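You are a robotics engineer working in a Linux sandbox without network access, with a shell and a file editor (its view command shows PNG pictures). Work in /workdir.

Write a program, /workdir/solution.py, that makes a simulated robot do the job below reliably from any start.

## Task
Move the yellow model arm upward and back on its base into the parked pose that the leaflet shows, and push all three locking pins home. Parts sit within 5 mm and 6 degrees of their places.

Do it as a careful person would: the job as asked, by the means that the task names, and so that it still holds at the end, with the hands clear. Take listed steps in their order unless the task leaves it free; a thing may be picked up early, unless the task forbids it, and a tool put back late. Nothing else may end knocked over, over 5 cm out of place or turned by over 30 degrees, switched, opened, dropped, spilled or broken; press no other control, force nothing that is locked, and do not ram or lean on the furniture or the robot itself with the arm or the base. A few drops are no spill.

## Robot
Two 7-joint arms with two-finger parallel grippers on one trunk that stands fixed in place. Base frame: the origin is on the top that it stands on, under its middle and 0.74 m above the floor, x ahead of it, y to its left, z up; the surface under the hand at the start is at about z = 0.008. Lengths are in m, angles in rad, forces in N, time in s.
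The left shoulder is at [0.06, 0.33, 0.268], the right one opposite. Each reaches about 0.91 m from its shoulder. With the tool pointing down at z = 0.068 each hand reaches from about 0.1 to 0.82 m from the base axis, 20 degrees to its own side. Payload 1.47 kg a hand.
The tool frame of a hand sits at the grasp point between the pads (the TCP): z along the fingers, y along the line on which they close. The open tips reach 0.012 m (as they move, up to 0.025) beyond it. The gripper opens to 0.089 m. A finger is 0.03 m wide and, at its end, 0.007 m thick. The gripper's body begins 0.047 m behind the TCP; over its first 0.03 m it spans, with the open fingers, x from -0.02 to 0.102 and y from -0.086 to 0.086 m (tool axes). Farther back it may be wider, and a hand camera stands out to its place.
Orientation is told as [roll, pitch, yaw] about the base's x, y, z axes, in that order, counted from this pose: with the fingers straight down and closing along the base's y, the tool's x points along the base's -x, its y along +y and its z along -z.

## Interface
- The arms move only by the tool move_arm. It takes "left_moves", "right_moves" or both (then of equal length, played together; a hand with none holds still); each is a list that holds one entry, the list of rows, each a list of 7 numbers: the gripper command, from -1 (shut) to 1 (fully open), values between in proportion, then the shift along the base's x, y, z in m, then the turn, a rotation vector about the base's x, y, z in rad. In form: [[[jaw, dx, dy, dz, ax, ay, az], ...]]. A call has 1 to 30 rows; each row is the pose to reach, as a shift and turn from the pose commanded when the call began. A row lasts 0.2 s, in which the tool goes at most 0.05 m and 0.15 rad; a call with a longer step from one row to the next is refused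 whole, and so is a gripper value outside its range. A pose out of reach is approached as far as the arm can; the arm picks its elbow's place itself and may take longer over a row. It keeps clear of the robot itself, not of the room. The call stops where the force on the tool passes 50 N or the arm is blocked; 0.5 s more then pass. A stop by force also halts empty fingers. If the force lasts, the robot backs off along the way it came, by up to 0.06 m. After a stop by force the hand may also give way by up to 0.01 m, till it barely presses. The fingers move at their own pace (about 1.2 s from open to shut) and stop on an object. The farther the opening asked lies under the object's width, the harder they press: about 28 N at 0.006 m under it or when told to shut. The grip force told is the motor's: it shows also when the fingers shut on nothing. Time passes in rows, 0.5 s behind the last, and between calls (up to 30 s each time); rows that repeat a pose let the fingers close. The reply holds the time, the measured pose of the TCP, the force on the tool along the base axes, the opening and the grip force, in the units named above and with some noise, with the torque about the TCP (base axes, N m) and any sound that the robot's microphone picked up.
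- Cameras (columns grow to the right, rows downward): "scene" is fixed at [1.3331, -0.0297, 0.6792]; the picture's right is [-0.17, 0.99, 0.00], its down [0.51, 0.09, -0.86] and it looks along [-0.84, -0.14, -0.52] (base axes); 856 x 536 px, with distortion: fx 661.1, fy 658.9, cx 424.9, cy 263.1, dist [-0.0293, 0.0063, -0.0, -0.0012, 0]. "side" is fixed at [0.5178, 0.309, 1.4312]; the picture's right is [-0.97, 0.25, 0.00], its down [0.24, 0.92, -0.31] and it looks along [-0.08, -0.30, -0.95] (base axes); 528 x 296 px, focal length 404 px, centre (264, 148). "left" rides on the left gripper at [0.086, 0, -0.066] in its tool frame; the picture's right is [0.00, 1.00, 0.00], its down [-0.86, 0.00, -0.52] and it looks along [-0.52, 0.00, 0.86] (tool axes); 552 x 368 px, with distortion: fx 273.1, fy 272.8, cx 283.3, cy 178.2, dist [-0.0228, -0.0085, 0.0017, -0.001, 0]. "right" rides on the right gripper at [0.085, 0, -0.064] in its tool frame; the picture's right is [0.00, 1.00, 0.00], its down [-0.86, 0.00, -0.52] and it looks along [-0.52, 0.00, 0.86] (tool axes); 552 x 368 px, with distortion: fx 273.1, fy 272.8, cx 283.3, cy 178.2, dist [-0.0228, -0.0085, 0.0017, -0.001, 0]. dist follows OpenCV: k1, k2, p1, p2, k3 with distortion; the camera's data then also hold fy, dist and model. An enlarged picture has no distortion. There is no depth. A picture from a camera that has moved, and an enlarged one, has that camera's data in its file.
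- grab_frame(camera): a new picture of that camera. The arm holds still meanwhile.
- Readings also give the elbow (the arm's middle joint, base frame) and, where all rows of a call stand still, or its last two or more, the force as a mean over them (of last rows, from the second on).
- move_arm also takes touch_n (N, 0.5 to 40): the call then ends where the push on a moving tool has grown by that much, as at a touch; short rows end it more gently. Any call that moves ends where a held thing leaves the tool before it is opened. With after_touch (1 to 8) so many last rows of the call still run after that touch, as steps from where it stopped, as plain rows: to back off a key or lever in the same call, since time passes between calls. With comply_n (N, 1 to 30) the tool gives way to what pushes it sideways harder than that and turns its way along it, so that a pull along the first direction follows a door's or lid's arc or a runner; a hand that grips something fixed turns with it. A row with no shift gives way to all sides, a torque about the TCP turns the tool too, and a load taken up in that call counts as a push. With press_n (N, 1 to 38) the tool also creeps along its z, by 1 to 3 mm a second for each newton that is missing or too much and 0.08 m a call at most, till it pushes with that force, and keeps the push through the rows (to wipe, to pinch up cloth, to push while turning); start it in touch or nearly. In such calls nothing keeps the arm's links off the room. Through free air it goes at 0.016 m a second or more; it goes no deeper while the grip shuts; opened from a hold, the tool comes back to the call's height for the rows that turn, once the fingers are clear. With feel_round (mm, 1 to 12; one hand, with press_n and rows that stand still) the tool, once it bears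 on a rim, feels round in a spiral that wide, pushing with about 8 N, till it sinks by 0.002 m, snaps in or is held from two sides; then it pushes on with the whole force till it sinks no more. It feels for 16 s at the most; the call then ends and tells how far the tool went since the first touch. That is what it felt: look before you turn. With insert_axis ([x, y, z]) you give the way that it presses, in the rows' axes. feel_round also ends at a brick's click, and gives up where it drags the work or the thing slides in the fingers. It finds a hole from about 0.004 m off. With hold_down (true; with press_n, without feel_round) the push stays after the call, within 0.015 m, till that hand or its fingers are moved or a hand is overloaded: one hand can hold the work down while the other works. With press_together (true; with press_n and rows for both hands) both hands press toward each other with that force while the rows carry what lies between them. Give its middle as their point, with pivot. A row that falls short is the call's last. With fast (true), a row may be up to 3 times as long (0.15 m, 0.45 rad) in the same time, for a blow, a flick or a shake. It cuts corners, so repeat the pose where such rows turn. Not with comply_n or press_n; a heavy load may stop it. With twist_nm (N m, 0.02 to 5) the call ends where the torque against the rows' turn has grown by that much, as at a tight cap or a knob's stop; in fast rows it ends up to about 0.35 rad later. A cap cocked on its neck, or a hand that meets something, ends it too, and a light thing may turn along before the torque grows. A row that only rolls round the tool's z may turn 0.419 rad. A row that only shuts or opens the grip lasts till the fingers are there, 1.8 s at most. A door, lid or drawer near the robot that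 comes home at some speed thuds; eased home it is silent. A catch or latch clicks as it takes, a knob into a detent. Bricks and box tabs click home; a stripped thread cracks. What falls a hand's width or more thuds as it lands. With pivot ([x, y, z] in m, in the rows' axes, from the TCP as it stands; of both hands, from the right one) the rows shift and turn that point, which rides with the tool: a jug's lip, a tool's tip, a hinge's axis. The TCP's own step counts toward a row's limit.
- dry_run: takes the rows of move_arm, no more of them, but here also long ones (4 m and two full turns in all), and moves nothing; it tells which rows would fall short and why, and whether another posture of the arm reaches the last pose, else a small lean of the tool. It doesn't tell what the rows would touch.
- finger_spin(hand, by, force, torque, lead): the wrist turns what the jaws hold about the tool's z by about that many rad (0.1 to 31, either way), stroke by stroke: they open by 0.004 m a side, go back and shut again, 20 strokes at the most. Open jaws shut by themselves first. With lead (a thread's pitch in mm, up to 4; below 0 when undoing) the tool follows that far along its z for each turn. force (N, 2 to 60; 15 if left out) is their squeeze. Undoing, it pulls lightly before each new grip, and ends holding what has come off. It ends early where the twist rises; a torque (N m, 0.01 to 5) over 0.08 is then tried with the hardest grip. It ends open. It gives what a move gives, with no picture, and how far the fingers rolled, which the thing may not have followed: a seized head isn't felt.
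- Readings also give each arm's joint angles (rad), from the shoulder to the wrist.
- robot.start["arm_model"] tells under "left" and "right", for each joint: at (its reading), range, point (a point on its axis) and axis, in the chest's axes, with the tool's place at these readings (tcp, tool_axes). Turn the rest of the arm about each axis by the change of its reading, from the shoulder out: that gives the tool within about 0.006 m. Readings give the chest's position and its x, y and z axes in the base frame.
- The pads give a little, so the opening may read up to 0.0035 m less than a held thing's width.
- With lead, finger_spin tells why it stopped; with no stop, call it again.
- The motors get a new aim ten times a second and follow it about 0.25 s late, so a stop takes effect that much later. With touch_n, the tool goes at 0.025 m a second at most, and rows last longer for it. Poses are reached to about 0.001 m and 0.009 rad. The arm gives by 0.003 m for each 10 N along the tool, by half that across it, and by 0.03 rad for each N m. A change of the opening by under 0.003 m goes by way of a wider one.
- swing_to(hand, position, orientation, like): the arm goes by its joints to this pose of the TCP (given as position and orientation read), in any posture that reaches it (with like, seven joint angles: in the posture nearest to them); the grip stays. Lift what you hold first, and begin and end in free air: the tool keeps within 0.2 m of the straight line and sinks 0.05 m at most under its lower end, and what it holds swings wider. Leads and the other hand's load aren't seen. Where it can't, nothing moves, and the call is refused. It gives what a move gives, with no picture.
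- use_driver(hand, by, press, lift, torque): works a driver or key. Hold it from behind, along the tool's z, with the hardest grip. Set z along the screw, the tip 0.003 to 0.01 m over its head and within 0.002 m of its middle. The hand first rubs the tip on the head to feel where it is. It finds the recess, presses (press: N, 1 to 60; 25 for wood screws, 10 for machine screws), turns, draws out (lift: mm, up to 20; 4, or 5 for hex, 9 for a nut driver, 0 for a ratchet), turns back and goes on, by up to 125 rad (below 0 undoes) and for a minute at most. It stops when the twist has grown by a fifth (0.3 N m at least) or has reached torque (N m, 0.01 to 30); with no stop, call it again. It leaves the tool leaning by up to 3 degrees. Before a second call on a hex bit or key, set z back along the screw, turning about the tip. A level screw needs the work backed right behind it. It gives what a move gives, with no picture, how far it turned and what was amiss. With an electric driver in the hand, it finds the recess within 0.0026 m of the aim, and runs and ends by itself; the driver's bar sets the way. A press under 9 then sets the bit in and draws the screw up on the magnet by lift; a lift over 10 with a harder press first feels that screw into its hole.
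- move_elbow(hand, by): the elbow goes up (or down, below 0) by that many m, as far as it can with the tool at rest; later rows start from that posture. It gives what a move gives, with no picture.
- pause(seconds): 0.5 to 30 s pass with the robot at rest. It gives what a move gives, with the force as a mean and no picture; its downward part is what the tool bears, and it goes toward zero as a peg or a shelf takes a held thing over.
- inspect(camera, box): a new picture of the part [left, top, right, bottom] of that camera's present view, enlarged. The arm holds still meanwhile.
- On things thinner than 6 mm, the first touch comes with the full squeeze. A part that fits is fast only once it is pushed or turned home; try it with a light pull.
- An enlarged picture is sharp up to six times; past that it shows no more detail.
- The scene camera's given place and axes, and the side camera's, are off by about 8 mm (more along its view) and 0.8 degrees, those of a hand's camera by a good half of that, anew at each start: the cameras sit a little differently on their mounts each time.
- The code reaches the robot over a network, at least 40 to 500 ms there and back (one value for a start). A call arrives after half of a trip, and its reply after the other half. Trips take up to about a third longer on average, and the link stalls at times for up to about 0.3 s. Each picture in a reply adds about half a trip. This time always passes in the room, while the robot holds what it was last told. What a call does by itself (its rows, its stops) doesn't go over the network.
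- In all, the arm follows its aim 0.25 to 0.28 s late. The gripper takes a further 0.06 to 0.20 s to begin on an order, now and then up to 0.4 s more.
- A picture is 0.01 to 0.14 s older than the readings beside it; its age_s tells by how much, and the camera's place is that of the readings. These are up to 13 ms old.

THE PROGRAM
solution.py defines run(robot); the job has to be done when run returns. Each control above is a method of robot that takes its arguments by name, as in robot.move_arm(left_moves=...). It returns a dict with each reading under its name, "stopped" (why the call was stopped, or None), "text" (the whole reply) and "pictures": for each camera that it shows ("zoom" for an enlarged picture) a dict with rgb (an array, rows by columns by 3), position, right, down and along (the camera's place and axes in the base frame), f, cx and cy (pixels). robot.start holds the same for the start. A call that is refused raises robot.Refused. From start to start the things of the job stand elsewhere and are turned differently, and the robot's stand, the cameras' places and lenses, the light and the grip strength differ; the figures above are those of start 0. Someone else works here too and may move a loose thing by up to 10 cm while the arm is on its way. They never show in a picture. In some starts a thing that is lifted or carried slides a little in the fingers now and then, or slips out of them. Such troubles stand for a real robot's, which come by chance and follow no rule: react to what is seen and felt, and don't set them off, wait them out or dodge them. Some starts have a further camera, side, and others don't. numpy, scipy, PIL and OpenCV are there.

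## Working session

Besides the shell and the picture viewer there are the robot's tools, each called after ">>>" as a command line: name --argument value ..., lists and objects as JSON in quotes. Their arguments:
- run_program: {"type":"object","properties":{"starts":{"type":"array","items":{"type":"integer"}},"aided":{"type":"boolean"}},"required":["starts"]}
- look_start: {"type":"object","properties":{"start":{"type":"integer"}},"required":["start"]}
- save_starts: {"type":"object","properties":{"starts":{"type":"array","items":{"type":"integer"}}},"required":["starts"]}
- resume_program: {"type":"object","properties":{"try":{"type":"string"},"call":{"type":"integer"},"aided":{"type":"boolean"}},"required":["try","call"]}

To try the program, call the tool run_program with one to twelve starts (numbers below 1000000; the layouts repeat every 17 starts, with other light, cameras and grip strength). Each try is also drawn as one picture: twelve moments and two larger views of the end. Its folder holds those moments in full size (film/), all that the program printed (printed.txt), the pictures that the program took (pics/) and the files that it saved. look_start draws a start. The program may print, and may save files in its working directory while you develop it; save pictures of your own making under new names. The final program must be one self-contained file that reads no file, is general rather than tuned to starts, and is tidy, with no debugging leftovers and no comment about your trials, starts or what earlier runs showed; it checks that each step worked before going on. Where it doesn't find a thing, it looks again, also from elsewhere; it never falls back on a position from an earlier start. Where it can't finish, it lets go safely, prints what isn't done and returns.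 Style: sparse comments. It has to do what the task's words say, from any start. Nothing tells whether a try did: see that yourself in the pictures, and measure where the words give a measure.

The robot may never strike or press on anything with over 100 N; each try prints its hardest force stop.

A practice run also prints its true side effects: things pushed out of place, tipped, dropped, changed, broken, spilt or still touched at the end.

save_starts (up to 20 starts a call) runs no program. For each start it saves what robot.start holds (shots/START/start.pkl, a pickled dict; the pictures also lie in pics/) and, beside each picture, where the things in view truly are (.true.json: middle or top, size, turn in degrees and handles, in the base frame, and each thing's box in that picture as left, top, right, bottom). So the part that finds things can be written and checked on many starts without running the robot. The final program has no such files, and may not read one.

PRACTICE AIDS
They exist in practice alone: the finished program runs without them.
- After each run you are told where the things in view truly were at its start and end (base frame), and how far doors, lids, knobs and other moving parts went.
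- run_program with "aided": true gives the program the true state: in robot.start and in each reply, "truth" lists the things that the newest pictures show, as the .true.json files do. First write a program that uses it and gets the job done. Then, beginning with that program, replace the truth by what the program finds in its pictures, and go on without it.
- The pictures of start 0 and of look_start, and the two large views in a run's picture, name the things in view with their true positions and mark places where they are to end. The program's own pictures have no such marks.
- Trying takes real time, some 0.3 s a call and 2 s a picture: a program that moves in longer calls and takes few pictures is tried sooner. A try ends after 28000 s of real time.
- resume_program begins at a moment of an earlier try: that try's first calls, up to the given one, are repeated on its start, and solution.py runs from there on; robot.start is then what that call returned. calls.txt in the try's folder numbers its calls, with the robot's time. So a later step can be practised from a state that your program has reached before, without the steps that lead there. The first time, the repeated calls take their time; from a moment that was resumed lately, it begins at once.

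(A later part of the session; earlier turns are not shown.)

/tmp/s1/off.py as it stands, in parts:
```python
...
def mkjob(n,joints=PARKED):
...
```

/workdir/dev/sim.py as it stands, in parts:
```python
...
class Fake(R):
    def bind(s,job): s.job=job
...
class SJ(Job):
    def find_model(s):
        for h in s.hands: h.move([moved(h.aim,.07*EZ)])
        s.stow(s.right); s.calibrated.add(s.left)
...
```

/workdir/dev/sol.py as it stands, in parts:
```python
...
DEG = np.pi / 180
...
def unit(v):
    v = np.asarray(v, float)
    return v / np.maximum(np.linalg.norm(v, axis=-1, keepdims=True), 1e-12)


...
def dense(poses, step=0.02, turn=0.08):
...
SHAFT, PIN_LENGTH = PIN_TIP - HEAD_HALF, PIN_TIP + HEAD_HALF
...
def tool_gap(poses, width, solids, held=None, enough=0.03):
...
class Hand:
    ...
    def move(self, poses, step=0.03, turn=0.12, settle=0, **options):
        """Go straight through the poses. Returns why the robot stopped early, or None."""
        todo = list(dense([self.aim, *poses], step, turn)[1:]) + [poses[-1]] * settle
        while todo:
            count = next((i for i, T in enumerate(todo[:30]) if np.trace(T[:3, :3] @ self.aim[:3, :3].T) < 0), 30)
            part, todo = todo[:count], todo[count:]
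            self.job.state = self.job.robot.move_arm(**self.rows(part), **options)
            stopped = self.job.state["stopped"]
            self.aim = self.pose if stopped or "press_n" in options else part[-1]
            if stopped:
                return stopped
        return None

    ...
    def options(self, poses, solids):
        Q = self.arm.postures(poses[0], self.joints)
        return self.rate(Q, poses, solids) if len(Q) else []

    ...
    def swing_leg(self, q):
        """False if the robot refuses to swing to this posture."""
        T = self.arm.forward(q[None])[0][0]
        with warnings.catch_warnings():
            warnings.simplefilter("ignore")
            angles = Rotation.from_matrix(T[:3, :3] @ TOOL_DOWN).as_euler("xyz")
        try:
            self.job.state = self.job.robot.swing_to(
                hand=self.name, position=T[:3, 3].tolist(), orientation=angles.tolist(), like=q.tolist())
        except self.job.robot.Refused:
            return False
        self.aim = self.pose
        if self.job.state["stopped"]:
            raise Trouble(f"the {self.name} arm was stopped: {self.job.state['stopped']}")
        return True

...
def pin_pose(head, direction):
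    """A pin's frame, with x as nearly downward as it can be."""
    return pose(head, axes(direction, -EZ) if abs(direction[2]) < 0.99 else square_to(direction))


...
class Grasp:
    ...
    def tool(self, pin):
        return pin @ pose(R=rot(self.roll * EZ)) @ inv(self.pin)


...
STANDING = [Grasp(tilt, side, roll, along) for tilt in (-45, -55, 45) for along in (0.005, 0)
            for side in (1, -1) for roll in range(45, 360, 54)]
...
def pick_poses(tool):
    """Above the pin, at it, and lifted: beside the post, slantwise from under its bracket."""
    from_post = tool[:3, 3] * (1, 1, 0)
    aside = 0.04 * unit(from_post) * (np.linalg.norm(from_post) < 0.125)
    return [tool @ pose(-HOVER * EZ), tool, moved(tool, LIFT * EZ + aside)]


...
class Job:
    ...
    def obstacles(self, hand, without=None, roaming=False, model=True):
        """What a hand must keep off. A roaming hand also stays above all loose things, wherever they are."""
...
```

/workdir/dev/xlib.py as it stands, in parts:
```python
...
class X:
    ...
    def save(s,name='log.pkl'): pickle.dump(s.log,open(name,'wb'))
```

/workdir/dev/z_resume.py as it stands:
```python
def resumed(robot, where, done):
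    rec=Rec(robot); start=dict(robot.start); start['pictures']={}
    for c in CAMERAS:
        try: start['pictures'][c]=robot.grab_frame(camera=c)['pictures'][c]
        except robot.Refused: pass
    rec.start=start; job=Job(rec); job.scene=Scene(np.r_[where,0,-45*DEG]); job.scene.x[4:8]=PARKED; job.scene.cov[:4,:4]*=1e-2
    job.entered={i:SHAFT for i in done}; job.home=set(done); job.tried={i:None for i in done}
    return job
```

```bash
cd /workdir; awk '{print $4}' runs/031_start2009/calls.txt | awk '{ if ($1==p) n++; else { if (p!="") printf "%s%s ", p, (n>1? "x" n:""); p=$1; n=1 } } END {print p}' | sed 's/move_arm/M/g; s/swing_to/S/g; s/grab_frame/G/g; s/inspect/I/g; s/dry_run/D/g' | fold -w 200 | head -30; ls runs/031_start2009/pics | grep png | tr '\n' ' ' | fold -w 200 | head -20; cat dev/z_resume.py; cat dev/mk.sh; ls dev
```

```text
Mx2 Sx4 M Sx5 M I Sx3 M I Sx4 M I Sx3 M Ix3 M Sx4 Mx5 G I S Mx5 G I M S Mx7 Ix2 Mx6 Ix2 Sx4 M G Ix2 G Sx3 M G I M Sx4 M G I D Mx10 Sx5 M G I M Sx4 M G I D Mx6 I Mx8 Sx3 M G M Sx4 M G I D Mx11 Sx5 M G 
I M Sx3 M G I D Mx6 Sx3 M G I S M Gx2 M Gx2 Sx2 M G Sx3 M G I M Sx6 M G I D Mx11 Sx3 M G I M Sx2 M G I D Mx6 I Mx8 Sx2 M G Sx3 M Sx3 M G I Mx4 Sx2 M Gx2 S M Gx2 M G Sx2 M G I Sx5 M Sx6 M G I Mx4 Sx5 M
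 G I S M Gx2 M Gx2 Sx2 M G Sx3 M G I Sx3 M Sx4 M G I Mx4 Sx2 M Gx2 S M Gx2 M G Sx2 M G I Sx4 M Sx3 M G I Mx4 Sx4 M G I S M Gx2 M Gx2 M G Sx2 M G Sx3 M G I Sx3 M Sx4 M G I Sx4 M G Sx3 M Sx4 M G I Sx4 M
 G Sx3 M Sx4 M G I Mx4 Sx2 M Gx2 S M Gx2 M G Sx2 M G Sx3 M G I Sx3 M Sx7 M G I Mx4 Sx4 M G I S M Gx2 M Gx2 Sx2 M G Sx3 M G I Sx3 M Sx3 M G I Mx4 Sx3 M G I S M Gx2 M Gx2 M G Sx2 M G Sx3 M G I Sx3 M Sx4
 M G I Mx4 Sx2 M Gx2 S M Gx2 Sx2 M G I Sx2 M G S M G I Sx3 M Sx6 M G I Mx4 Sx5 M G I S M Gx2 M Gx2 Sx2 M G Sx3 M G I Sx3 M Sx4 M G I Mx4 Sx2 M Gx2 S M Gx2 Sx2 M G I Sx2 M G S M G I Sx3 M Sx6 M G I Mx4
 Sx5 M G I S M Gx2 M Gx2 M G Sx2 M G Sx3 M G I Sx3 M Sx4 M G I Mx4 Sx4 M G I S M Gx2 M Gx2 M G Sx2 M G I Sx5 M Sx7 M G I Mx4 Sx5 M G I S M Gx2 M Gx2 M G Sx2 M G Sx3 M G I Sx3 M Sx4 M G I Mx4 Sx4 M Gx2
 S M Gx2 M G Sx2 M G I Sx4 M Sx6 M G I Mx4 Sx5 M G I S M Gx2 M Gx2 Sx2 M G Sx3 M G I Sx3 M Sx4 M G I Mx4 Sx2 M G I S M Gx2 M Gx2 Sx2 M G Sx3 M G I Sx3 M Sx3 M G I Mx4 Sx3 M Gx2 S M Gx2 Sx2 M G I Sx2 M
 G S M G I Sx3 M Sx6 M G I Mx4 Sx4 M G I S M Gx2 M Gx2 M G Sx2 M G Sx3 M G I Sx3 M Sx4 M G I Mx4 Sx2 M Gx2 S M Gx2 Sx2 M G I Sx4 M Sx6 M G I Mx4 Sx5 M G I S M Gx2 S M Gx2 M G Sx2 M G Sx3 M G I Sx3 M S
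x4 M G I Mx4 Sx2 M Gx2 S M Gx2 Sx2 M G I Sx5 M Sx6 M G I Mx4 Sx5 M G I S M Gx2 M Gx2 Sx2 M G Sx3 M G I Sx3 M Sx4 M G I Mx4 Sx2 M Gx2 S M Gx2 Sx2 M G I Sx5 M Sx3 M G I Mx4 Sx4 M G I S M Gx2 M Gx2 M G S
x2 M G Sx3 M G I Sx3 M Sx4 M G I Mx4 Sx2 M Gx2 S M Gx2 M G Sx2 M G I Sx5 M Sx6 M G I Mx4 Sx4 M G I S M Gx2 S M Gx2 M G Sx2 M G Sx3 M G I Sx3 M Sx3 M G I Mx4 Sx3 M Gx2 S M Gx2 M G Sx2 M G I Sx2 M G Sx2
 M G I Sx3 M Sx7 M G I Mx4 Sx4 M G I S M Gx2 M Gx2 M G Sx2 M G Sx3 M G I Sx3 M Sx3 M G I Mx4 Sx3 M Gx2 S M Gx2 M G Sx2 M G I Sx2 M G Sx2 M G I Sx3 M Sx6 M G I Mx4 Sx4 M G I S M Gx2 M Gx2 M G Sx2 M G S
x3 M G I Sx3 M Sx4 M G I Mx4 Sx2 M Gx2 S M Gx2 M G Sx2 M G I Sx4 M Sx6 M G I Mx4 Sx7 M
000_left.png 000_right.png 000_scene.png 000_side.png 017_zoom.png 023_zoom.png 031_zoom.png 037_zoom.png 038_zoom.png 039_zoom.png 054_left.png 055_zoom.png 064_left.png 065_zoom.png 078_zoom.png 079
_zoom.png 089_zoom.png 090_zoom.png 097_left.png 098_zoom.png 099_zoom.png 1001_left.png 1002_zoom.png 100_scene.png 1014_left.png 1015_zoom.png 1025_left.png 1026_zoom.png 1029_left.png 1030_scene.pn
g 1032_left.png 1033_side.png 1035_left.png 1039_left.png 1044_left.png 1045_zoom.png 1055_left.png 1056_zoom.png 105_left.png 1064_left.png 1065_scene.png 1068_left.png 1069_side.png 106_zoom.png 107
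3_left.png 1074_zoom.png 1087_left.png 1088_zoom.png 1099_left.png 1100_zoom.png 1103_left.png 1104_scene.png 1107_left.png 1108_side.png 1110_left.png 1114_left.png 1119_left.png 1120_zoom.png 1130_l
eft.png 1131_zoom.png 1139_left.png 1140_scene.png 1143_left.png 1144_side.png 1148_left.png 1149_zoom.png 115_left.png 1163_left.png 1164_zoom.png 116_zoom.png 1175_left.png 1176_zoom.png 1179_left.p
ng 1180_scene.png 1182_left.png 1183_side.png 1187_left.png 1192_left.png 1193_zoom.png 1203_left.png 1204_zoom.png 1212_left.png 1213_scene.png 1216_left.png 1217_side.png 1221_left.png 1222_zoom.png
 1233_left.png 1234_zoom.png 1244_left.png 1245_zoom.png 1248_left.png 1249_scene.png 1251_left.png 1252_side.png 1254_left.png 1258_left.png 1263_left.png 1264_zoom.png 1274_left.png 1275_zoom.png 12
83_left.png 1284_scene.png 1287_left.png 1288_side.png 1290_left.png 1294_left.png 1295_zoom.png 1309_left.png 1310_zoom.png 1320_left.png 1321_zoom.png 1324_left.png 1325_scene.png 1328_left.png 1329
_side.png 1331_left.png 1335_left.png 1340_left.png 1341_zoom.png 1350_left.png 1351_zoom.png 1360_left.png 1361_scene.png 1364_left.png 1365_side.png 1367_left.png 1371_left.png 1372_zoom.png 1376_le
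ft.png 137_left.png 1380_left.png 1381_zoom.png 138_zoom.png 1394_left.png 1395_zoom.png 1405_left.png 1406_zoom.png 1409_left.png 1410_scene.png 1412_left.png 1413_side.png 1415_left.png 1419_left.pn
g 1424_left.png 1425_zoom.png 1434_left.png 1435_zoom.png 1444_left.png 1445_scene.png 1448_left.png 1449_side.png 1451_left.png 1455_left.png 1456_zoom.png 1460_left.png 1464_left.png 1465_zoom.png 1
46_left.png 1477_left.png 1478_zoom.png 147_zoom.png 1488_left.png 1489_zoom.png 1492_left.png 1493_scene.png 1495_left.png 1496_side.png 1498_left.png 1502_left.png 1507_left.png 1508_zoom.png 1518_l
eft.png 1519_zoom.png 1527_left.png 1528_scene.png 1531_left.png 1532_side.png 1534_left.png 1538_left.png 1539_zoom.png 1552_left.png 1553_zoom.png 156_zoom.png 171_left.png 179_left.png 180_zoom.png
 201_left.png 202_zoom.png 208_left.png 209_zoom.png 222_left.png 223_zoom.png 227_left.png 228_scene.png 230_left.png 231_side.png 235_left.png 240_left.png 241_zoom.png 251_left.png 252_zoom.png 270
_left.png 272_zoom.png 277_left.png 278_zoom.png 287_zoom.png 300_left.png 309_left.png 310_zoom.png 319_left.png 320_scene.png 323_left.png 324_side.png 326_left.png 330_left.png 331_zoom.png 346_lef
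t.png 347_zoom.png 358_left.png 359_zoom.png 362_left.png 363_scene.png 365_left.png 366_side.png 370_left.png 375_left.png 376_zoom.png 386_left.png 387_zoom.png 396_left.png 397_scene.png 400_left.p
ng 401_side.png 403_left.png 407_left.png 408_zoom.png 418_left.png 419_zoom.png 430_left.png 431_zoom.png 434_left.png 435_scene.png 437_left.png 438_side.png 440_left.png 444_left.png 449_left.png 4
50_zoom.png 460_left.png 461_zoom.png 468_left.png 478_left.png 479_zoom.png 486_left.png 496_left.png 497_zoom.png 505_left.png 506_scene.png 509_left.png 510_side.png 512_left.png 516_left.png 521_l
eft.png 522_zoom.png 535_left.png 536_zoom.png 547_left.png 548_zoom.png 551_left.png 552_scene.png 554_left.png 555_side.png 559_left.png 564_left.png 565_zoom.png 574_left.png 575_zoom.png 585_left.
png 586_zoom.png 589_left.png 590_scene.png 592_left.png 593_side.png 595_left.png 599_left.png 604_left.png 605_zoom.png 615_left.png 616_zoom.png 625_left.png 626_scene.png 629_left.png 630_side.png

def resumed(robot, where, done):
    rec=Rec(robot); start=dict(robot.start); start['pictures']={}
    for c in CAMERAS:
        try: start['pictures'][c]=robot.grab_frame(camera=c)['pictures'][c]
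        except robot.Refused: pass
    rec.start=start; job=Job(rec); job.scene=Scene(np.r_[where,0,-45*DEG]); job.scene.x[4:8]=PARKED; job.scene.cov[:4,:4]*=1e-2
    job.entered={i:SHAFT for i in done}; job.home=set(done); job.tried={i:None for i in done}
    return job
#!/bin/bash
cd /workdir/src; cat a_base.py b_things.py c_hand.py d_vision.py e_plan.py f_job.py > ../dev/sol.py
if [ "$1" = final ]; then cp ../dev/sol.py ../solution.py; else cat ../dev/sol.py ../dev/z_dev.py > ../solution.py; fi
e1.py
e2.py
e3.py
e4.py
e5.py
final_v1.py
fit1.pkl
fitdims.py
geo.py
he5.npy
holes.py
kin.py
kin_.py
lay.py
leaf.py
m2.py
mk.sh
off.py
post.pkl
sheet.py
sim.py
sol.py
src_v1
t1.py
t10.py
t11.py
t12.py
t13.py
t14.py
t15.py
t16.py
t17.py
t18.py
t19.py
t2.py
t20.py
t3.py
t4.py
t5.py
t6.py
t7.py
t8.py
t9.py
t_coarse.py
tri.py
vis.py
vkin.py
x1.py
x2.py
xlib.py
z_dev.py
z_drop.py
z_lay.py
z_nudge.py
z_resume.py
```

```bash
cd /workdir; cat dev/sheet.py; cat dev/z_dev.py; cat dev/sim.py; cd runs/031_start2009/pics; python3 - <<'E'
from PIL import Image, ImageDraw
names=['201_left','202_zoom','208_left','209_zoom','222_left','223_zoom','227_left','240_left','241_zoom','300_left','309_left','310_zoom','326_left','330_left','331_zoom','346_left','347_zoom','358_left','359_zoom','376_zoom']
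W,H=400,267
S=Image.new('RGB',(W*4,H*5))
for i,n in enumerate(names):
    im=Image.open(n+'.png').convert('RGB').resize((W,H)); ImageDraw.Draw(im).text((4,4),n,fill=(255,255,0)); S.paste(im,(i%4*W,i//4*H))
S.save('/tmp/s.png')
E
```

```text
import pickle,sys,numpy as np,cv2
def sheet(ims,out,cols=2,w=856,h=571):
    rows=(len(ims)+cols-1)//cols
    S=np.zeros((rows*h,cols*w,3),np.uint8)
    for i,im in enumerate(ims):
        k=min(w/im.shape[1],h/im.shape[0]); im=cv2.resize(im,None,fx=k,fy=k,interpolation=cv2.INTER_CUBIC if k>1 else cv2.INTER_AREA)[:h,:w]
        S[(i//cols)*h:(i//cols)*h+im.shape[0],(i%cols)*w:(i%cols)*w+im.shape[1]]=im
    cv2.imwrite(out,S[...,::-1])
if __name__=='__main__':
    log=pickle.load(open(sys.argv[1],'rb'))
    if len(sys.argv)<3:
        for i,l in enumerate(log): print(i,l['tag'],l['cam'],l['box'],l['pic']['rgb'].shape,l['pic']['f'])
    else:
        sheet([log[int(i)]['pic']['rgb'] for i in sys.argv[2].split(',')],'/workdir/pics/s.png' if len(sys.argv)<4 else '/workdir/pics/'+sys.argv[3])


import pickle, time, traceback, zlib
np.set_printoptions(precision=1, suppress=True, linewidth=200)
class Rec:
    def __init__(s, r): s.r=r; s.start=r.start; s.Refused=r.Refused; s.log=[]; s.truth=None; s.n=0
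    def __getattr__(s, k):
        f=getattr(s.r,k)
        def g(**kw):
            try: out=f(**kw); s.n+=1
            except s.Refused as e:
                if k=='swing_to': print('   REFUSED',kw['hand'],JOB[0].state[kw['hand']+'_joint angles'],'->',[round(v,2) for v in kw['like']],[round(v,3) for v in kw['position']],e)
                raise
            if k in('inspect','grab_frame'): s.truth=out.get('truth')
            if k=='dry_run' and any('fall short' in x for x in out): print('   DRY',out['text'][:600])
            if k in('move_arm','swing_to') and (out['stopped'] and 'as was asked' not in out['stopped'] or 'ound' in out['text']): print('   #',s.n,out['stopped'],[l for l in out['text'].split('\n') if 'ound' in l])
            return out
        return g
def trace(cls,name,after=None):
    f=getattr(cls,name)
    def g(self,*a,**k):
        t=time.process_time(); ok='FAIL'
        try:
            r=f(self,*a,**k); ok=''; return r
        finally:
            j=JOB[0]
            try: txt=after(self,a,r) if after and not ok else ''
            except Exception as e: txt=repr(e)
            print(f"[{j.robot.n} {j.state['time_s']:.0f}s cpu{time.process_time()-t:.1f}] {name}",*[getattr(x,'name',x) for x in a if isinstance(x,(int,Hand))],ok,txt)
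    setattr(cls,name,g)
JOB=[None]
def tj(j):
    d={t['name'][6:]:t['now'] for t in j.robot.truth or [] if 'now' in t}; return [d.get(n) for n in JOINT_NAMES]
def pinerr(j,P):
    c=place(P,.022*EZ); T=[t for t in j.robot.truth or [] if t['name']=='locking pin']
    if not T: return ''
    t=min(T,key=lambda t:np.linalg.norm(t['centre']-c)); return f"err {(c-t['centre'])*1000} tilt {np.arccos(abs(P[2,2]))/DEG:.1f}/{t['tilt']} yaw {(np.arctan2(P[1,2],P[0,2])/DEG-90-t['yaw']+90)%180-90:.1f}"
def mp(j,P): Q=inv(j.model)@P; return f"{Q[:3,3]*1000} h{np.arctan2(Q[1,2],Q[0,2])/DEG:.0f} r{np.arcsin(Q[2,2])/DEG:.0f}"
_look=Job.look
def look(self,camera,points=None,margin=0.):
    v=_look(self,camera,points,margin)
    import sys
    self.robot.log.append(dict(tag=sys._getframe(1).f_code.co_name,cam=camera,n=self.robot.n,pic=dict(rgb=v.rgb.astype('u1'),position=v.told[:3,3],right=v.told[:3,0],down=v.told[:3,1],along=v.told[:3,2],f=v.focal[0],fy=v.focal[1],cx=v.centre[0],cy=v.centre[1],dist=v.dist),box=None,
        x=None if self.scene is None else self.scene.x.copy(),truth=self.robot.truth,points=points,hands={h.name:(h.pose,h.joints,h.width,h.held) for h in self.hands}))
    return v
Job.look=look
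_hp=held_pin
def held_pin(view,tool,grasp):
    r=_hp(view,tool,grasp)
    if r is not None: D=inv(grasp)@r; f=_fp(view,tool@r,(.002,.001,.002,.012,.05),(3,2))[1]; print('   held: sup',[round(float(f.support(n)),2) for n in('head','shaft','tip')],'shift',D[:3,3]*1000,'pitch %.1f'%(rotvec(D[:3,:3])[1]/DEG),pinerr(JOB[0],tool@r))
    return r
_fp=fit_pin
def fit_pin(*a):
    r=_fp(*a); return r
_mv=Hand.move
def mv(self,poses,**k):
    r=_mv(self,poses,**k)
    if 'touch_n' in k and (r or np.linalg.norm(self.read('ft_force'))>3): print('   guarded',k['touch_n'],'STOP' if r else 'ok','short %.1f'%(np.linalg.norm(self.pose[:3,3]-poses[-1][:3,3])*1000),'F',self.read('ft_force'))
    return r
Hand.move=mv
trace(Job,'find_model',lambda j,a,r:f"{j.scene.x[:3]*1000} {j.scene.x[3:8]/DEG} sd {np.sqrt(np.diag(j.scene.cov))[:3]*1e4} left {j.scene.x[20:26]*1000}")
trace(Job,'measure_joints',lambda j,a,r:f"{j.scene.joints/DEG} {tj(j)} {j.scene.x[:3]*1000}")
trace(Job,'measure_pin',lambda j,a,r:'None' if r is None else mp(j,r)+' '+pinerr(j,r))
_pk=Job.pick
def pk(self,hand,pin,g,q,on):
    print('   grasp',hand.name,mp(self,pin),'tilt %.0f'%(np.arcsin(g.pin[2,2])/DEG),'way',g.pin[:3,2],'roll %.0f'%(g.roll/DEG),'open %.3f cost %.2f'%(g.opening,g.cost),q); return _pk(self,hand,pin,g,q,on)
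Job.pick=pk
if 0: trace(Job,'plan_insertion',lambda j,a,r:'None' if r is None else f"cost {r[0]:.2f} tilt {np.arcsin(r[1].pin[2,2])/DEG:.0f} roll {r[1].roll/DEG:.0f} open {r[1].opening:.3f} psi {r[3].angle/DEG:.0f}")
trace(Job,'insert',lambda j,a,r:f"depth {j.entered[a[0]]*1000:.1f} psi {a[1].angle/DEG:.0f}")
trace(Job,'pick',lambda j,a,r:f"{r} w {a[0].width}")
trace(Job,'scan',lambda j,a,r:f"pins {len(j.pins)} rack {None if j.rack is None else (inv(j.model)@j.rack)[:2,3]*1000}")
for n in('work_joint','push_home','push_again','shift_pin','lay_down','check_model','nudge_pin','slide'): trace(Job,n)
_fh=Job.free_hand
def free_hand_dump(self,hand):
    if hand.held is not None and hand.width>.004: dump(self,'free')
    return _fh(self,hand)
Job.free_hand=free_hand_dump
def dump(j,tag):
    pickle.dump(dict(start={k:v for k,v in j.robot.start.items()},state={k:v for k,v in j.state.items() if k!='pictures'},x=j.scene.x,cov=j.scene.cov,rack=j.rack,pins=j.pins,entered=j.entered,home=j.home,setbacks=j.setbacks,
        hands={h.name:(h.aim,h.opening,h.held) for h in j.hands}),open(f'{tag}_{j.robot.n}.pkl','wb'))
_sp=Job.shift_pin
def sp(self,i): dump(self,'shift'); return _sp(self,i)
Job.shift_pin=sp
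_sd=seated_depth
def seated_depth(*a):
    r=_sd(*a); print('   seated',r); return r
_init=Job.__init__
def init(self,robot): JOB[0]=self; _init(self,robot)
Job.__init__=init
_run=run
def run(robot):
    import io, contextlib
    rec=Rec(robot); buf=io.StringIO()
    try:
        with contextlib.redirect_stdout(buf):
            try: _run(rec)
            except Exception: print(traceback.format_exc())
    finally:
        open('log.pkl','wb').write(pickle.dumps(rec.log)); open('trace.txt','w').write(buf.getvalue())
        print('\n'.join(l[:150] for l in buf.getvalue().split('\n') if l[:1] not in '[ ' or l.startswith(('   #','   REF','   DRY','  File'))))
_go0=Hand.go
def go0(self,poses,**k):
    q=self.arm.follow(self.joints[None],dense([self.aim,*poses],.035,.15))[0][0] if len(poses)>5 else None
    r=_go0(self,poses,**k)
    if q is not None: print('   joints off %.2f step %.2f'%(np.abs(q[-1]-self.joints).max(),np.abs(np.diff(q,axis=0)).max()))
    return r
Hand.go=go0
from off import *
import sol,sys,io,contextlib,traceback
class Fake(R):
    def bind(s,job): s.job=job
    def reply(s): s.job.state['stopped']=None; return s.job.state
    def move_arm(s,**k):
        for h in s.job.hands:
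            if h.name+'_moves' in k:
                rows=np.array(k[h.name+'_moves'][0]); P=[pose(h.aim[:3,3]+r[1:4],rot(r[4:])@h.aim[:3,:3]) for r in rows]
                paths,room=h.arm.follow(h.joints[None],P)
                if room[0]<-.02: print('   !! room',room[0])
                setq(s.job,h,paths[0,-1]); w=(rows[-1,0]+1)/2*FULL_WIDTH
                if w==0 and s.want: w=s.want
                else: s.want=0
                s.job.state[h.name+'_width']=w
        r=s.reply()
        if k.get('touch_n') in(6,14) and s.pushing is not None:
            setq(s.job,s.job.left,s.job.left.arm.follow(s.job.left.joints[None],[s.pushing]*2)[0][0,-1]); r=s.reply(); r['stopped']='touch'
        return r
    def swing_to(s,hand,position,orientation,like): setq(s.job,s.job.hands[HANDS.index(hand)],like); return s.reply()
    def dry_run(s,**k): return {}
class SJ(Job):
    def find_model(s):
        for h in s.hands: h.move([moved(h.aim,.07*EZ)])
        s.stow(s.right); s.calibrated.add(s.left)
    def calibrate(s,h):
        if h not in s.calibrated:
            for az,el,rolls in ((-150, 50, (0, 45, -45, 180)), (170, 45, (90, -90, 135, -135))): s.view_from(h,(0,0,.13),.36,az,el,rolls)
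        s.calibrated.add(h)
    def scan(s,h,t=None): s.pins=list(s.true)
    def measure_held(s,h,g): pass
    def check_model(s): s.view_from(s.left,(-.02,.03,.17),.34,125,25); s.unsure=False
    def pick(s,h,pin,g,q,on):
        h.grip(g.opening); gr=h.grip
        def grip(w): s.robot.want=g.width if w==0 else 0; gr(w)
        h.grip=grip
        try: r=Job.pick(s,h,pin,g,q,on)
        finally: del h.grip
        P=inv(s.model)@pin
        s.notes.append(f"{h.name[0].upper()}({P[0,3]*1000:.0f},{P[1,3]*1000:.0f},{np.arctan2(P[1,2],P[0,2])/DEG:.0f})"+('' if g in INSERTING else f"shift{'E' if g.width>.05 else ''}{g.cost:.1f}")+('' if r else 'NO'))
        if r: s.true=[p for p in s.true if p is not pin]
        return r
    def lay_down(s,h,route,tool):
        P=tool@h.held; Job.lay_down(s,h,route,tool); s.true.append(pin_pose(np.r_[P[:2,3],.009],P[:3,2]*[1,1,0]))
    def slide(s,h,pin,poses,q):
        Job.slide(s,h,pin,poses,q); d=(poses[2]-poses[1])[:3,3]*.9; s.true=[moved(p,d) if p is pin else p for p in s.true]
        s.notes.append(f"N{h.name[0]}{(s.model[:3,:3].T@d*1000)[:2].round()}")
    def push_home(s,i):
        s.robot.pushing=s.tried[i].pusher().at(SHAFT)
        try: Job.push_home(s,i)
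        finally: s.robot.pushing=None
def trial(n,seed=None):
    j0=mkjob(n); r=Fake(n); r.want=0; r.pushing=None; job=SJ(r); r.bind(job); job.state=dict(job.state); job.scene=j0.scene; job.rack=j0.rack; job.true=list(j0.pins); job.notes=[]
    if seed is not None:
        rng=np.random.default_rng(seed*100+n); i=rng.integers(3); P=job.true[i]; job.pins=job.true
        things=[s for s in job.obstacles(job.left,without=P) if s.name!='table' and s.low[2]<.03]+[job.left.arm.column,job.right.arm.column]
        for _ in range(100):
            a=rng.uniform(0,7); d=rot(rng.uniform(-.6,.6)*EZ)@(P[:3,2]*[1,1,0]); Q=pin_pose(np.r_[P[:2,3]+rng.uniform(.05,.1)*np.array([np.cos(a),np.sin(a)]),.009],d)
            if gap(place(Q,np.outer([-.002,.002,.02,.03,.04,.051],EZ)),np.array([.009,.009,.004,.004,.004,.004]),things)>0 and place(inv(job.model),Q[:3,3])[1]<.235: job.true[i]=Q; break
        if seed>=100:
            tops=[s for s in things if s.name=='plate']
            for _ in range(1000):
                p=place(job.model,np.array([rng.uniform(-.4,.15),rng.uniform(-.15,.23),0])); d=rot(rng.uniform(0,7)*EZ)@EX; side=cross(d,EZ)
                z=.017 if gap(p[None]+.004*EZ,0,tops)<0 else .009; p[2]=z+.0002
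                def free(p): return gap(place(pin_pose(p,d),np.outer([-.002,.002,.02,.03,.04,.051],EZ)),np.array([.009,.009,.004,.004,.004,.004]),things)>0
                if not free(p): continue
                k=next((k for k in range(150) if not free(p+side*(k+1)*.001)),None)
                if k is not None and (z<.01 or gap((p+side*k*.001)[None]-.012*EZ,0,tops)<0): job.true[i]=pin_pose(p+side*(k+1.7)*.001,d); break
            if seed>=1000:
                for _ in range(100):
                    sd=rng.choice([1,1,-1]); fl=rng.choice([1,-1]); a=rng.choice([0,0,-5,-3,5,12])*DEG; rk=job.rack if (inv(job.model)@job.rack)[1,1]>0 else job.rack@pose(R=rot(np.pi*EZ))
                    Q=pin_pose(place(rk,np.array([rng.uniform(-.06,.06),sd*(.0385+.011*abs(np.sin(a))),.009])),rk[:3,:3]@np.array([fl*np.cos(a),sd*np.sin(a),0]))
                    if gap(place(Q,np.outer([0,.03,.051],EZ)),.009,[s for s in things if s.name!='rack'])>0: job.true[i]=Q; break
            job.true=[job.true[i]]; job.entered={0:SHAFT,1:SHAFT}; job.home={0,1}
        job.pins=[]
    t=time.time(); ok=False; errs=[]
    for k in range(20):
        try:
            if job.next_step(): ok=True; break
        except Trouble as e:
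            errs.append(str(e)); job.setbacks+=1
            if job.setbacks>0: break
    left=[(place(inv(job.model),P[:3,3])[:2]*1000).round().tolist()+[round(np.arctan2(*(inv(job.model)@P)[1::-1,2])/DEG)] for P in job.true]
    print(n,seed,'ok' if ok else f'FAIL {left}',f'{time.time()-t:.0f}s',' '.join(job.notes),errs or '',flush=True)
if __name__=='__main__':
    for a in sys.argv[1:]:
        n,_,seed=a.partition(':'); trial(int(n),int(seed) if seed else None)
```

View /tmp/s.png

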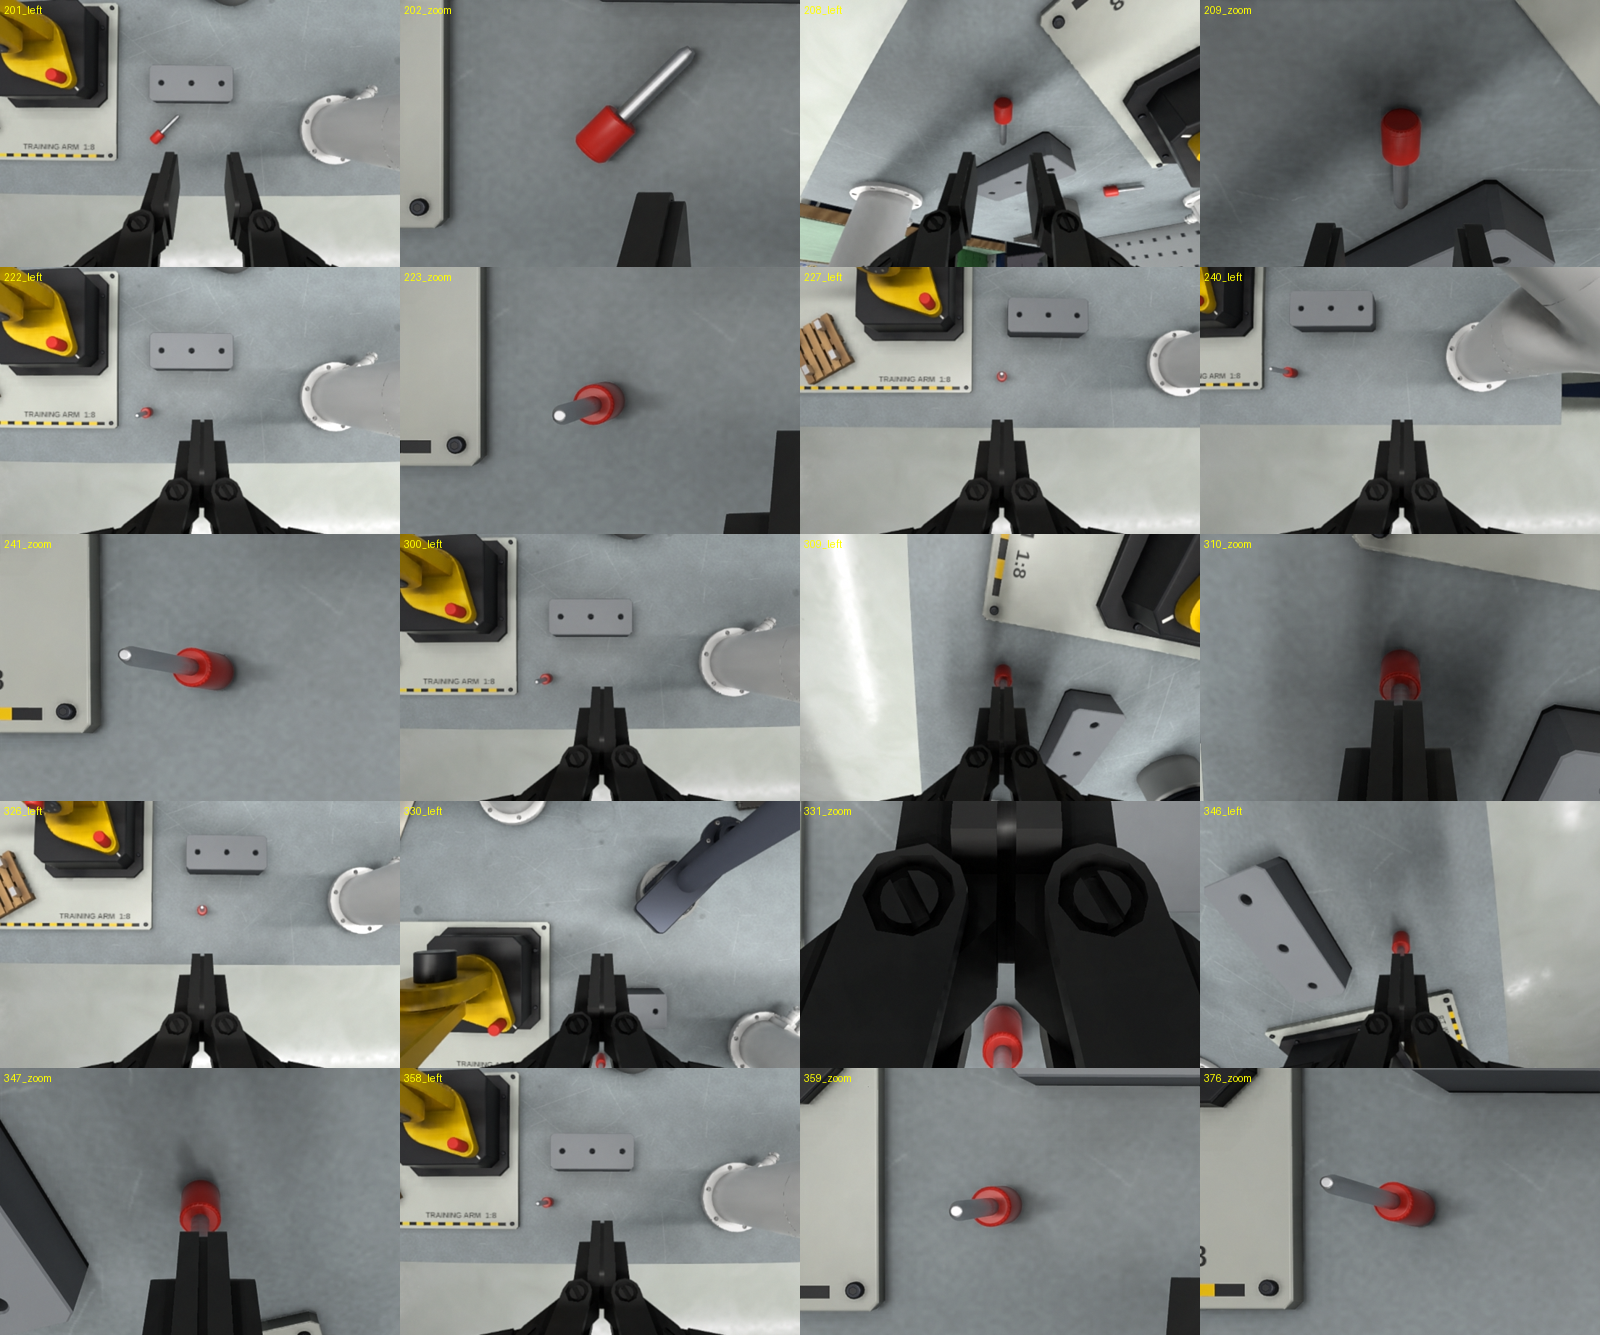

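```bash
cd /workdir/dev; cat off.py; cat > t21.py <<'E'
from sim import *
import collections
n=int(sys.argv[1])
job=mkjob(n); job.entered={0:SHAFT,1:SHAFT}; job.home={0,1}
r=Fake(n); r.want=0; r.pushing=None; j=SJ(r); r.bind(j); j.state=dict(j.state); j.scene=job.scene; j.rack=job.rack; j.notes=[]; j.entered=job.entered; j.home=job.home
j.find_model()
for tilt in (0,1,3):
  pin=pin_pose(np.array([0.299,0.107,0.011]),unit([tilt*DEG,0,1])); j.pins=[pin]; hand=j.left
  solids=j.obstacles(hand,without=pin)+[hand.arm.column]
  ground=[s for s in solids if s.name in('table','plate')]; others=[s for s in solids if s not in ground]
  c=collections.Counter()
  for g in STANDING:
    poses=pick_poses(g.tool(pin))
    gr=min(tool_gap(poses[1:2],w,ground)[0] for w in (g.opening,g.width))
    if gr<.0006: c['ground']+=1; continue
    if tool_gap(dense(poses[:2],.01),g.opening,others).min()<.0015: c['others']+=1; continue
    if not hand.options(poses,solids[:-1]): c['reach']+=1; continue
    c['ok']+=1
  print(tilt,c)
for g in STANDING[::6]:
    T=g.tool(pin); print(g.pin[:3,2].round(2),g.roll/DEG,T[:3,2].round(2),T[:3,0].round(2),(T[:3,3]-pin[:3,3]).round(4),tool_gap([T],g.opening,ground))
E
OMP_NUM_THREADS=1 python3 t21.py 3
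```

```text
import pickle,numpy as np,time,sys
from sol import *
from lay import layout
np.set_printoptions(precision=3,suppress=True,linewidth=200)
class R:
    class Refused(Exception): pass
    def __init__(s,n): s.start=pickle.load(open(f'/workdir/shots/{n}/start.pkl','rb'))
def setq(job,hand,q):
    T=hand.arm.forward(np.array(q)[None])[0][0]; st=job.state=dict(job.state); n=hand.name
    st[n+'_position']=T[:3,3]; st[n+'_orientation']=Rotation.from_matrix(T[:3,:3]@TOOL_DOWN).as_euler('xyz'); st[n+'_joint angles']=np.array(q); hand.aim=hand.pose
def mkjob(n,joints=PARKED):
    job=Job(R(n)); L=layout(n); O=[x for x in L if x['name']=='model turret'][0]['pivot']
    job.scene=Scene(np.r_[O[0],O[1],0,-45*DEG]); job.scene.x[4:8]=joints
    for x in L:
        if x['name']=='locking pin rack': job.rack=pose([*x['centre'][:2],0],rot(EZ*x['yaw']*DEG))
        if x['name']=='locking pin':
            a=(x['yaw']+90)*DEG; e=(90-x['tilt'])*DEG; d=np.array([np.cos(a)*np.cos(e),np.sin(a)*np.cos(e),-np.sin(e)])
            if abs(e)<.2 and x['centre'][2]>.0095: d[2]*=-1
            job.pins.append(pin_pose(np.array(x['centre'])-.022*d,d))
    setq(job,job.right,[-0.35,0.1,0,1.35,0,1.69,-2.8])
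    return job
0 Counter({'ground': 72})
1 Counter({'ground': 72})
3 Counter({'ground': 72})
[ 0.71 -0.   -0.71] 45.0 [-0.54  0.5  -0.68] [-0.46  0.5   0.73] [ 0.016 -0.015  0.011] [-0.008]
[-0.71 -0.   -0.71] 45.0 [-0.54  0.5  -0.68] [ 0.46 -0.5  -0.73] [ 0.016 -0.015  0.011] [-0.011]
[ 0.71 -0.   -0.71] 45.0 [-0.54  0.5  -0.68] [-0.46  0.5   0.73] [ 0.016 -0.015  0.005] [-0.013]
[-0.71 -0.   -0.71] 45.0 [-0.54  0.5  -0.68] [ 0.46 -0.5  -0.73] [ 0.016 -0.015  0.005] [-0.016]
[ 0.57 -0.   -0.82] 45.0 [-0.45  0.41 -0.8 ] [-0.55  0.58  0.6 ] [ 0.015 -0.014  0.013] [-0.006]
[-0.57 -0.   -0.82] 45.0 [-0.45  0.41 -0.8 ] [ 0.55 -0.58 -0.6 ] [ 0.015 -0.014  0.013] [-0.006]
[ 0.57 -0.   -0.82] 45.0 [-0.45  0.41 -0.8 ] [-0.55  0.58  0.6 ] [ 0.015 -0.014  0.008] [-0.011]
[-0.57 -0.   -0.82] 45.0 [-0.45  0.41 -0.8 ] [ 0.55 -0.58 -0.6 ] [ 0.015 -0.014  0.008] [-0.011]
[0.71 0.   0.71] 45.0 [-0.46  0.5   0.73] [ 0.54 -0.5   0.68] [ 0.015 -0.015 -0.002] [-0.038]
[-0.71  0.    0.71] 45.0 [-0.46  0.5   0.73] [-0.54  0.5  -0.68] [ 0.015 -0.015 -0.002] [-0.038]
[0.71 0.   0.71] 45.0 [-0.46  0.5   0.73] [ 0.54 -0.5   0.68] [ 0.015 -0.015 -0.007] [-0.036]
[-0.71  0.    0.71] 45.0 [-0.46  0.5   0.73] [-0.54  0.5  -0.68] [ 0.015 -0.015 -0.007] [-0.038]
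```

```bash
cd /workdir; cat runs/031_start2010/printed.txt; awk '{printf "%s:%s ", $1, $4}' runs/031_start2010/calls.txt | sed 's/move_arm/M/g; s/swing_to/S/g; s/grab_frame/G/g; s/inspect/I/g; s/dry_run/D/g' | fold -w 200; echo; ls runs/031_start2010/film; ls runs/031_start2010/pics | grep png | tr '\n' ' '
```

```text
the fingers did not close on the pin
The model arm is parked and its three pins are home.
1:M 2:M 3:S 4:S 5:S 6:S 7:M 8:S 9:M 10:I 11:S 12:S 13:M 14:I 15:S 16:S 17:S 18:M 19:I 20:S 21:S 22:S 23:M 24:I 25:I 26:I 27:M 28:S 29:S 30:S 31:S 32:M 33:M 34:M 35:M 36:M 37:G 38:I 39:S 40:M 41:M 42:M
 43:M 44:M 45:G 46:I 47:M 48:S 49:M 50:M 51:M 52:M 53:M 54:M 55:M 56:I 57:I 58:M 59:M 60:M 61:M 62:M 63:M 64:I 65:I 66:S 67:S 68:S 69:S 70:M 71:G 72:I 73:I 74:I 75:M 76:S 77:S 78:M 79:G 80:I 81:D 82:M
 83:M 84:M 85:M 86:M 87:M 88:M 89:I 90:M 91:M 92:M 93:M 94:M 95:M 96:M 97:M 98:S 99:S 100:S 101:M 102:G 103:M 104:S 105:S 106:M 107:G 108:I 109:D 110:M 111:M 112:M 113:M 114:M 115:M 116:S 117:S 118:M 
119:G 120:I 121:M 122:S 123:S 124:S 125:S 126:S 127:S 128:M 129:G 130:I 131:D 132:M 133:M 134:M 135:M 136:M 137:M 138:M 139:M 140:M 141:M 142:M 143:S 144:S 145:S 146:S 147:M 148:G 149:I 150:M 151:S 15
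2:S 153:S 154:S 155:M 156:G 157:I 158:D 159:M 160:M 161:M 162:M 163:M 164:M 165:M 166:I 167:M 168:M 169:M 170:M 171:M 172:M 173:M 174:M 175:S 176:S 177:S 178:S 179:S 180:M 181:G 182:M 183:S 184:S 185:
S 186:S 187:S 188:M 189:G 190:I 191:D 192:M 193:M 194:M 195:M 196:M 197:M 198:M 199:I 200:M 201:M 202:M 203:M 204:M 205:M 206:M 207:M 208:M 209:S 210:S 211:S 212:S 213:S 214:M 215:I 216:I 217:I 218:G 
219:I 
00_0s.png
01_25s.png
02_48s.png
03_75s.png
04_96s.png
05_121s.png
06_145s.png
07_184s.png
08_234s.png
09_297s.png
10_350s.png
11_430s.png
000_left.png 000_right.png 000_scene.png 000_side.png 012_zoom.png 017_zoom.png 024_zoom.png 030_zoom.png 031_zoom.png 032_zoom.png 047_left.png 048_zoom.png 057_left.png 058_zoom.png 071_zoom.png 072_zoom.png 082_zoom.png 083_zoom.png 090_left.png 091_zoom.png 092_zoom.png 093_zoom.png 099_left.png 100_zoom.png 112_zoom.png 127_left.png 133_left.png 134_zoom.png 146_left.png 147_zoom.png 158_left.png 159_zoom.png 179_left.png 180_zoom.png 188_left.png 189_zoom.png 199_zoom.png 216_left.png 225_left.png 226_zoom.png 236_zoom.png 253_zoom.png 254_zoom.png 255_zoom.png 256_left.png 257_zoom.png 
```

View /workdir/runs/031_start2010/film.png

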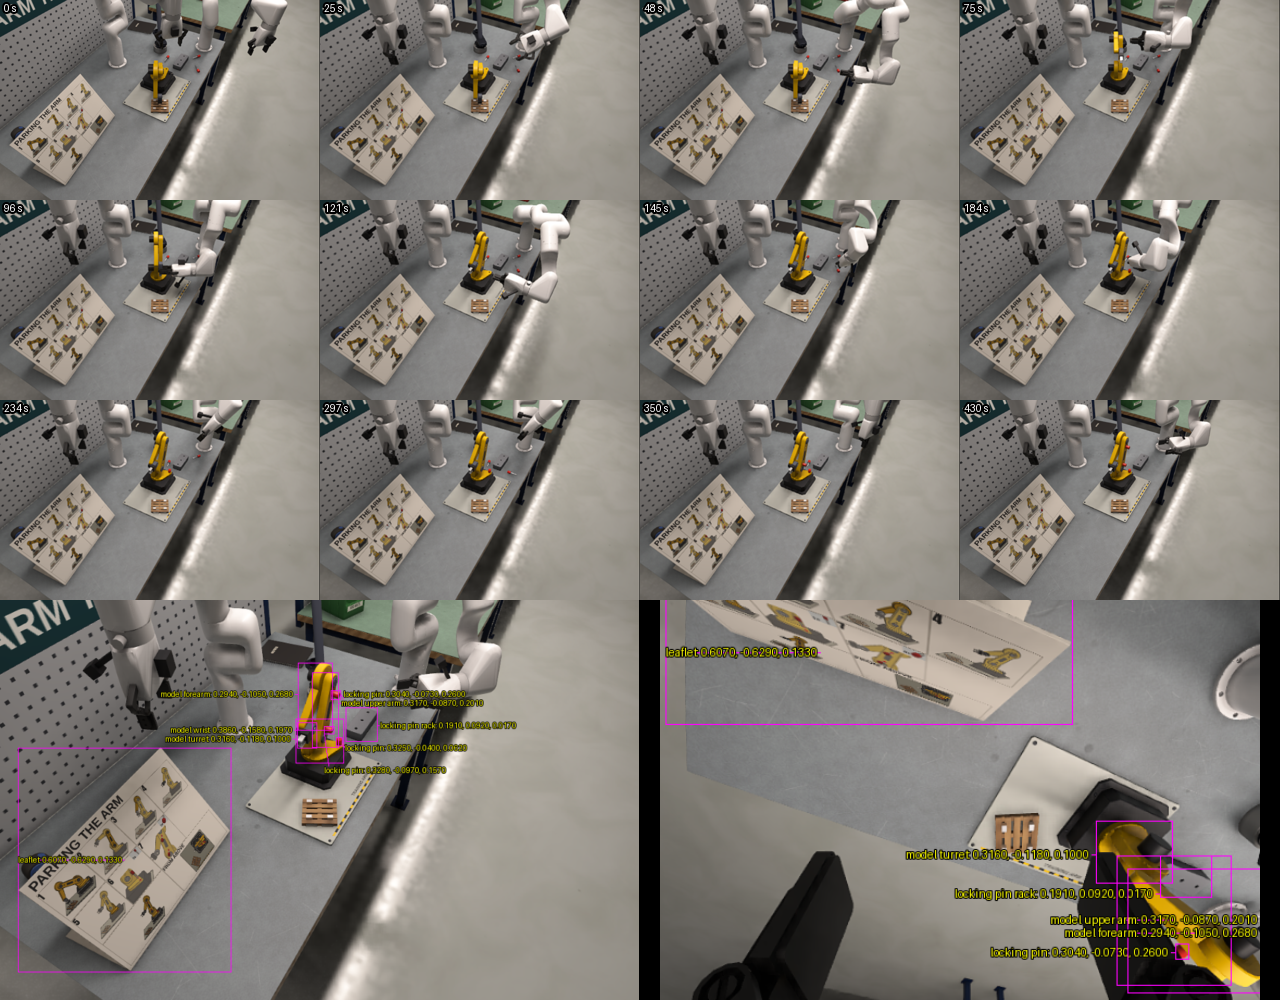

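```bash
cd /workdir; cp solution.py dev/final_v2.py; cp -r src dev/src_v2; cat > solution.py <<'E'
def run(robot):
    print(robot.start["text"][:1500])
E
cd runs/031_start2010/pics; python3 - <<'E'
from PIL import Image, ImageDraw
names=['127_left','133_left','134_zoom','146_left','147_zoom','158_left','159_zoom','179_left']
W,H=400,267
S=Image.new('RGB',(W*4,H*2))
for i,n in enumerate(names):
    im=Image.open(n+'.png').convert('RGB').resize((W,H)); ImageDraw.Draw(im).text((4,4),n,fill=(255,255,0)); S.paste(im,(i%4*W,i//4*H))
S.save('/tmp/s.png')
E
sed -n 105,118p ../calls.txt
```

```text
105 213.5 s swing_to
106 214.7 s move_arm
107 215.0 s grab_frame
108 215.6 s inspect
109 216.2 s dry_run
110 217.6 s move_arm
111 219.9 s move_arm
112 221.9 s move_arm
113 223.7 s move_arm
114 227.0 s move_arm
115 229.0 s move_arm
116 230.5 s swing_to
117 232.0 s swing_to
118 233.1 s move_arm
```

>>> resume_program --try "031_start2010" --call 113 --aided true

```text
start 2010: the program ran to its end; ended at 224 s after 0 calls; force stops 1, the hardest at 50 N; side effects: none; picture: runs/032_start2010/film.png
truly, at the start (base frame, m): locking pin middle [0.279, 0.178, 0.009], turned 88.0 degrees; locking pin middle [0.162, 0.223, 0.009], turned -167.0 degrees; locking pin middle [0.121, 0.01, 0.009], turned -134.0 degrees; model upper arm middle [0.389, -0.12, 0.172], turned to -55.0 degrees (shut -55.0, open 18.0); model forearm middle [0.468, -0.174, 0.196], turned to -98.0 degrees (shut -148.0, open -60.0); model turret middle [0.319, -0.121, 0.1], turned to 28.0 degrees (shut -40.0, open 60.0); model wrist middle [0.522, -0.162, 0.08], turned to -27.0 degrees (shut -50.0, open 35.0); locking pin rack middle [0.191, 0.092, 0.017], turned 135.0 degrees
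truly, at the end (base frame, m): locking pin middle [0.326, -0.04, 0.062], turned -71.0 degrees; locking pin middle [0.162, 0.223, 0.009], turned -167.0 degrees; locking pin middle [0.177, 0.006, 0.009], turned -121.0 degrees; locking pin rack middle [0.191, 0.092, 0.017], turned 135.0 degrees; model turret middle [0.316, -0.118, 0.1], turned to -0.1 degrees (shut -40.0, open 60.0); model upper arm middle [0.317, -0.087, 0.201], turned to 18.3 degrees (shut -55.0, open 18.0); model forearm middle [0.294, -0.105, 0.268], turned to -148.3 degrees (shut -148.0, open -60.0); model wrist middle [0.386, -0.158, 0.198], turned to 34.8 degrees (shut -50.0, open 35.0); leaflet middle [0.607, -0.629, 0.133], turned 140.0 degrees
truly, parts that move: model upper arm turns from -55 (shut) to 18 (open) degrees: -55 at the start, -55 to 18.3 on the way, 18.3 at the end; model forearm turns from -148 (shut) to -60 (open) degrees: -98 at the start, -148.3 to -98 on the way, -148.3 at the end; model turret turns from -40 (shut) to 60 (open) degrees: 28 at the start, -0.2 to 29.2 on the way, -0.1 at the end; model wrist turns from -50 (shut) to 35 (open) degrees: -27 at the start, -27.2 to 35.3 on the way, 34.8 at the end
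time_s: 223.7
left_position: [0.1229, 0.012, 0.0294]
left_orientation: [0.0, 0.347, 0.812]
left_ft_force: [-0.2, 0.4, 1.3]
left_mean force: [-1.18, 2.02, 4.49]
left_ft_torque: [0.02, 0.01, -0.01]
left_width: 0.019
left_grasp_force: 1.6
left_joint angles: [0.291, -0.084, 1.07, 2.805, 1.143, 0.394, -2.035]
left_elbow: [0.0471, 0.2843, 0.5608]
right_position: [0.5094, -0.4979, 0.4501]
right_orientation: [-0.002, 0.0, 1.213]
right_ft_force: [0.5, 0.4, -0.9]
right_mean force: [0.38, 0.06, -0.16]
right_ft_torque: [0.0, 0.03, 0.0]
right_width: 0.0884
right_grasp_force: 0.2
right_joint angles: [-0.367, 0.105, 0.01, 1.269, -0.002, 1.766, 1.571]
right_elbow: [0.1396, -0.3591, 0.553]
left joints allow a turn about the tool's z of: [1.047, -5.236]
chest position: [-0.0, -0.0001, 0.2679]
chest axes: [[1.0, 0.0, 0.0001], [0.0, 1.0, 0.0], [-0.0001, 0.0, 1.0]]
stops so far: 1, the hardest at 50 N
stopped in row 1 (left hand): the force on the tool passed its limit at 50 N (the readings are from after the stop); the commanded pose is now the measured one
```

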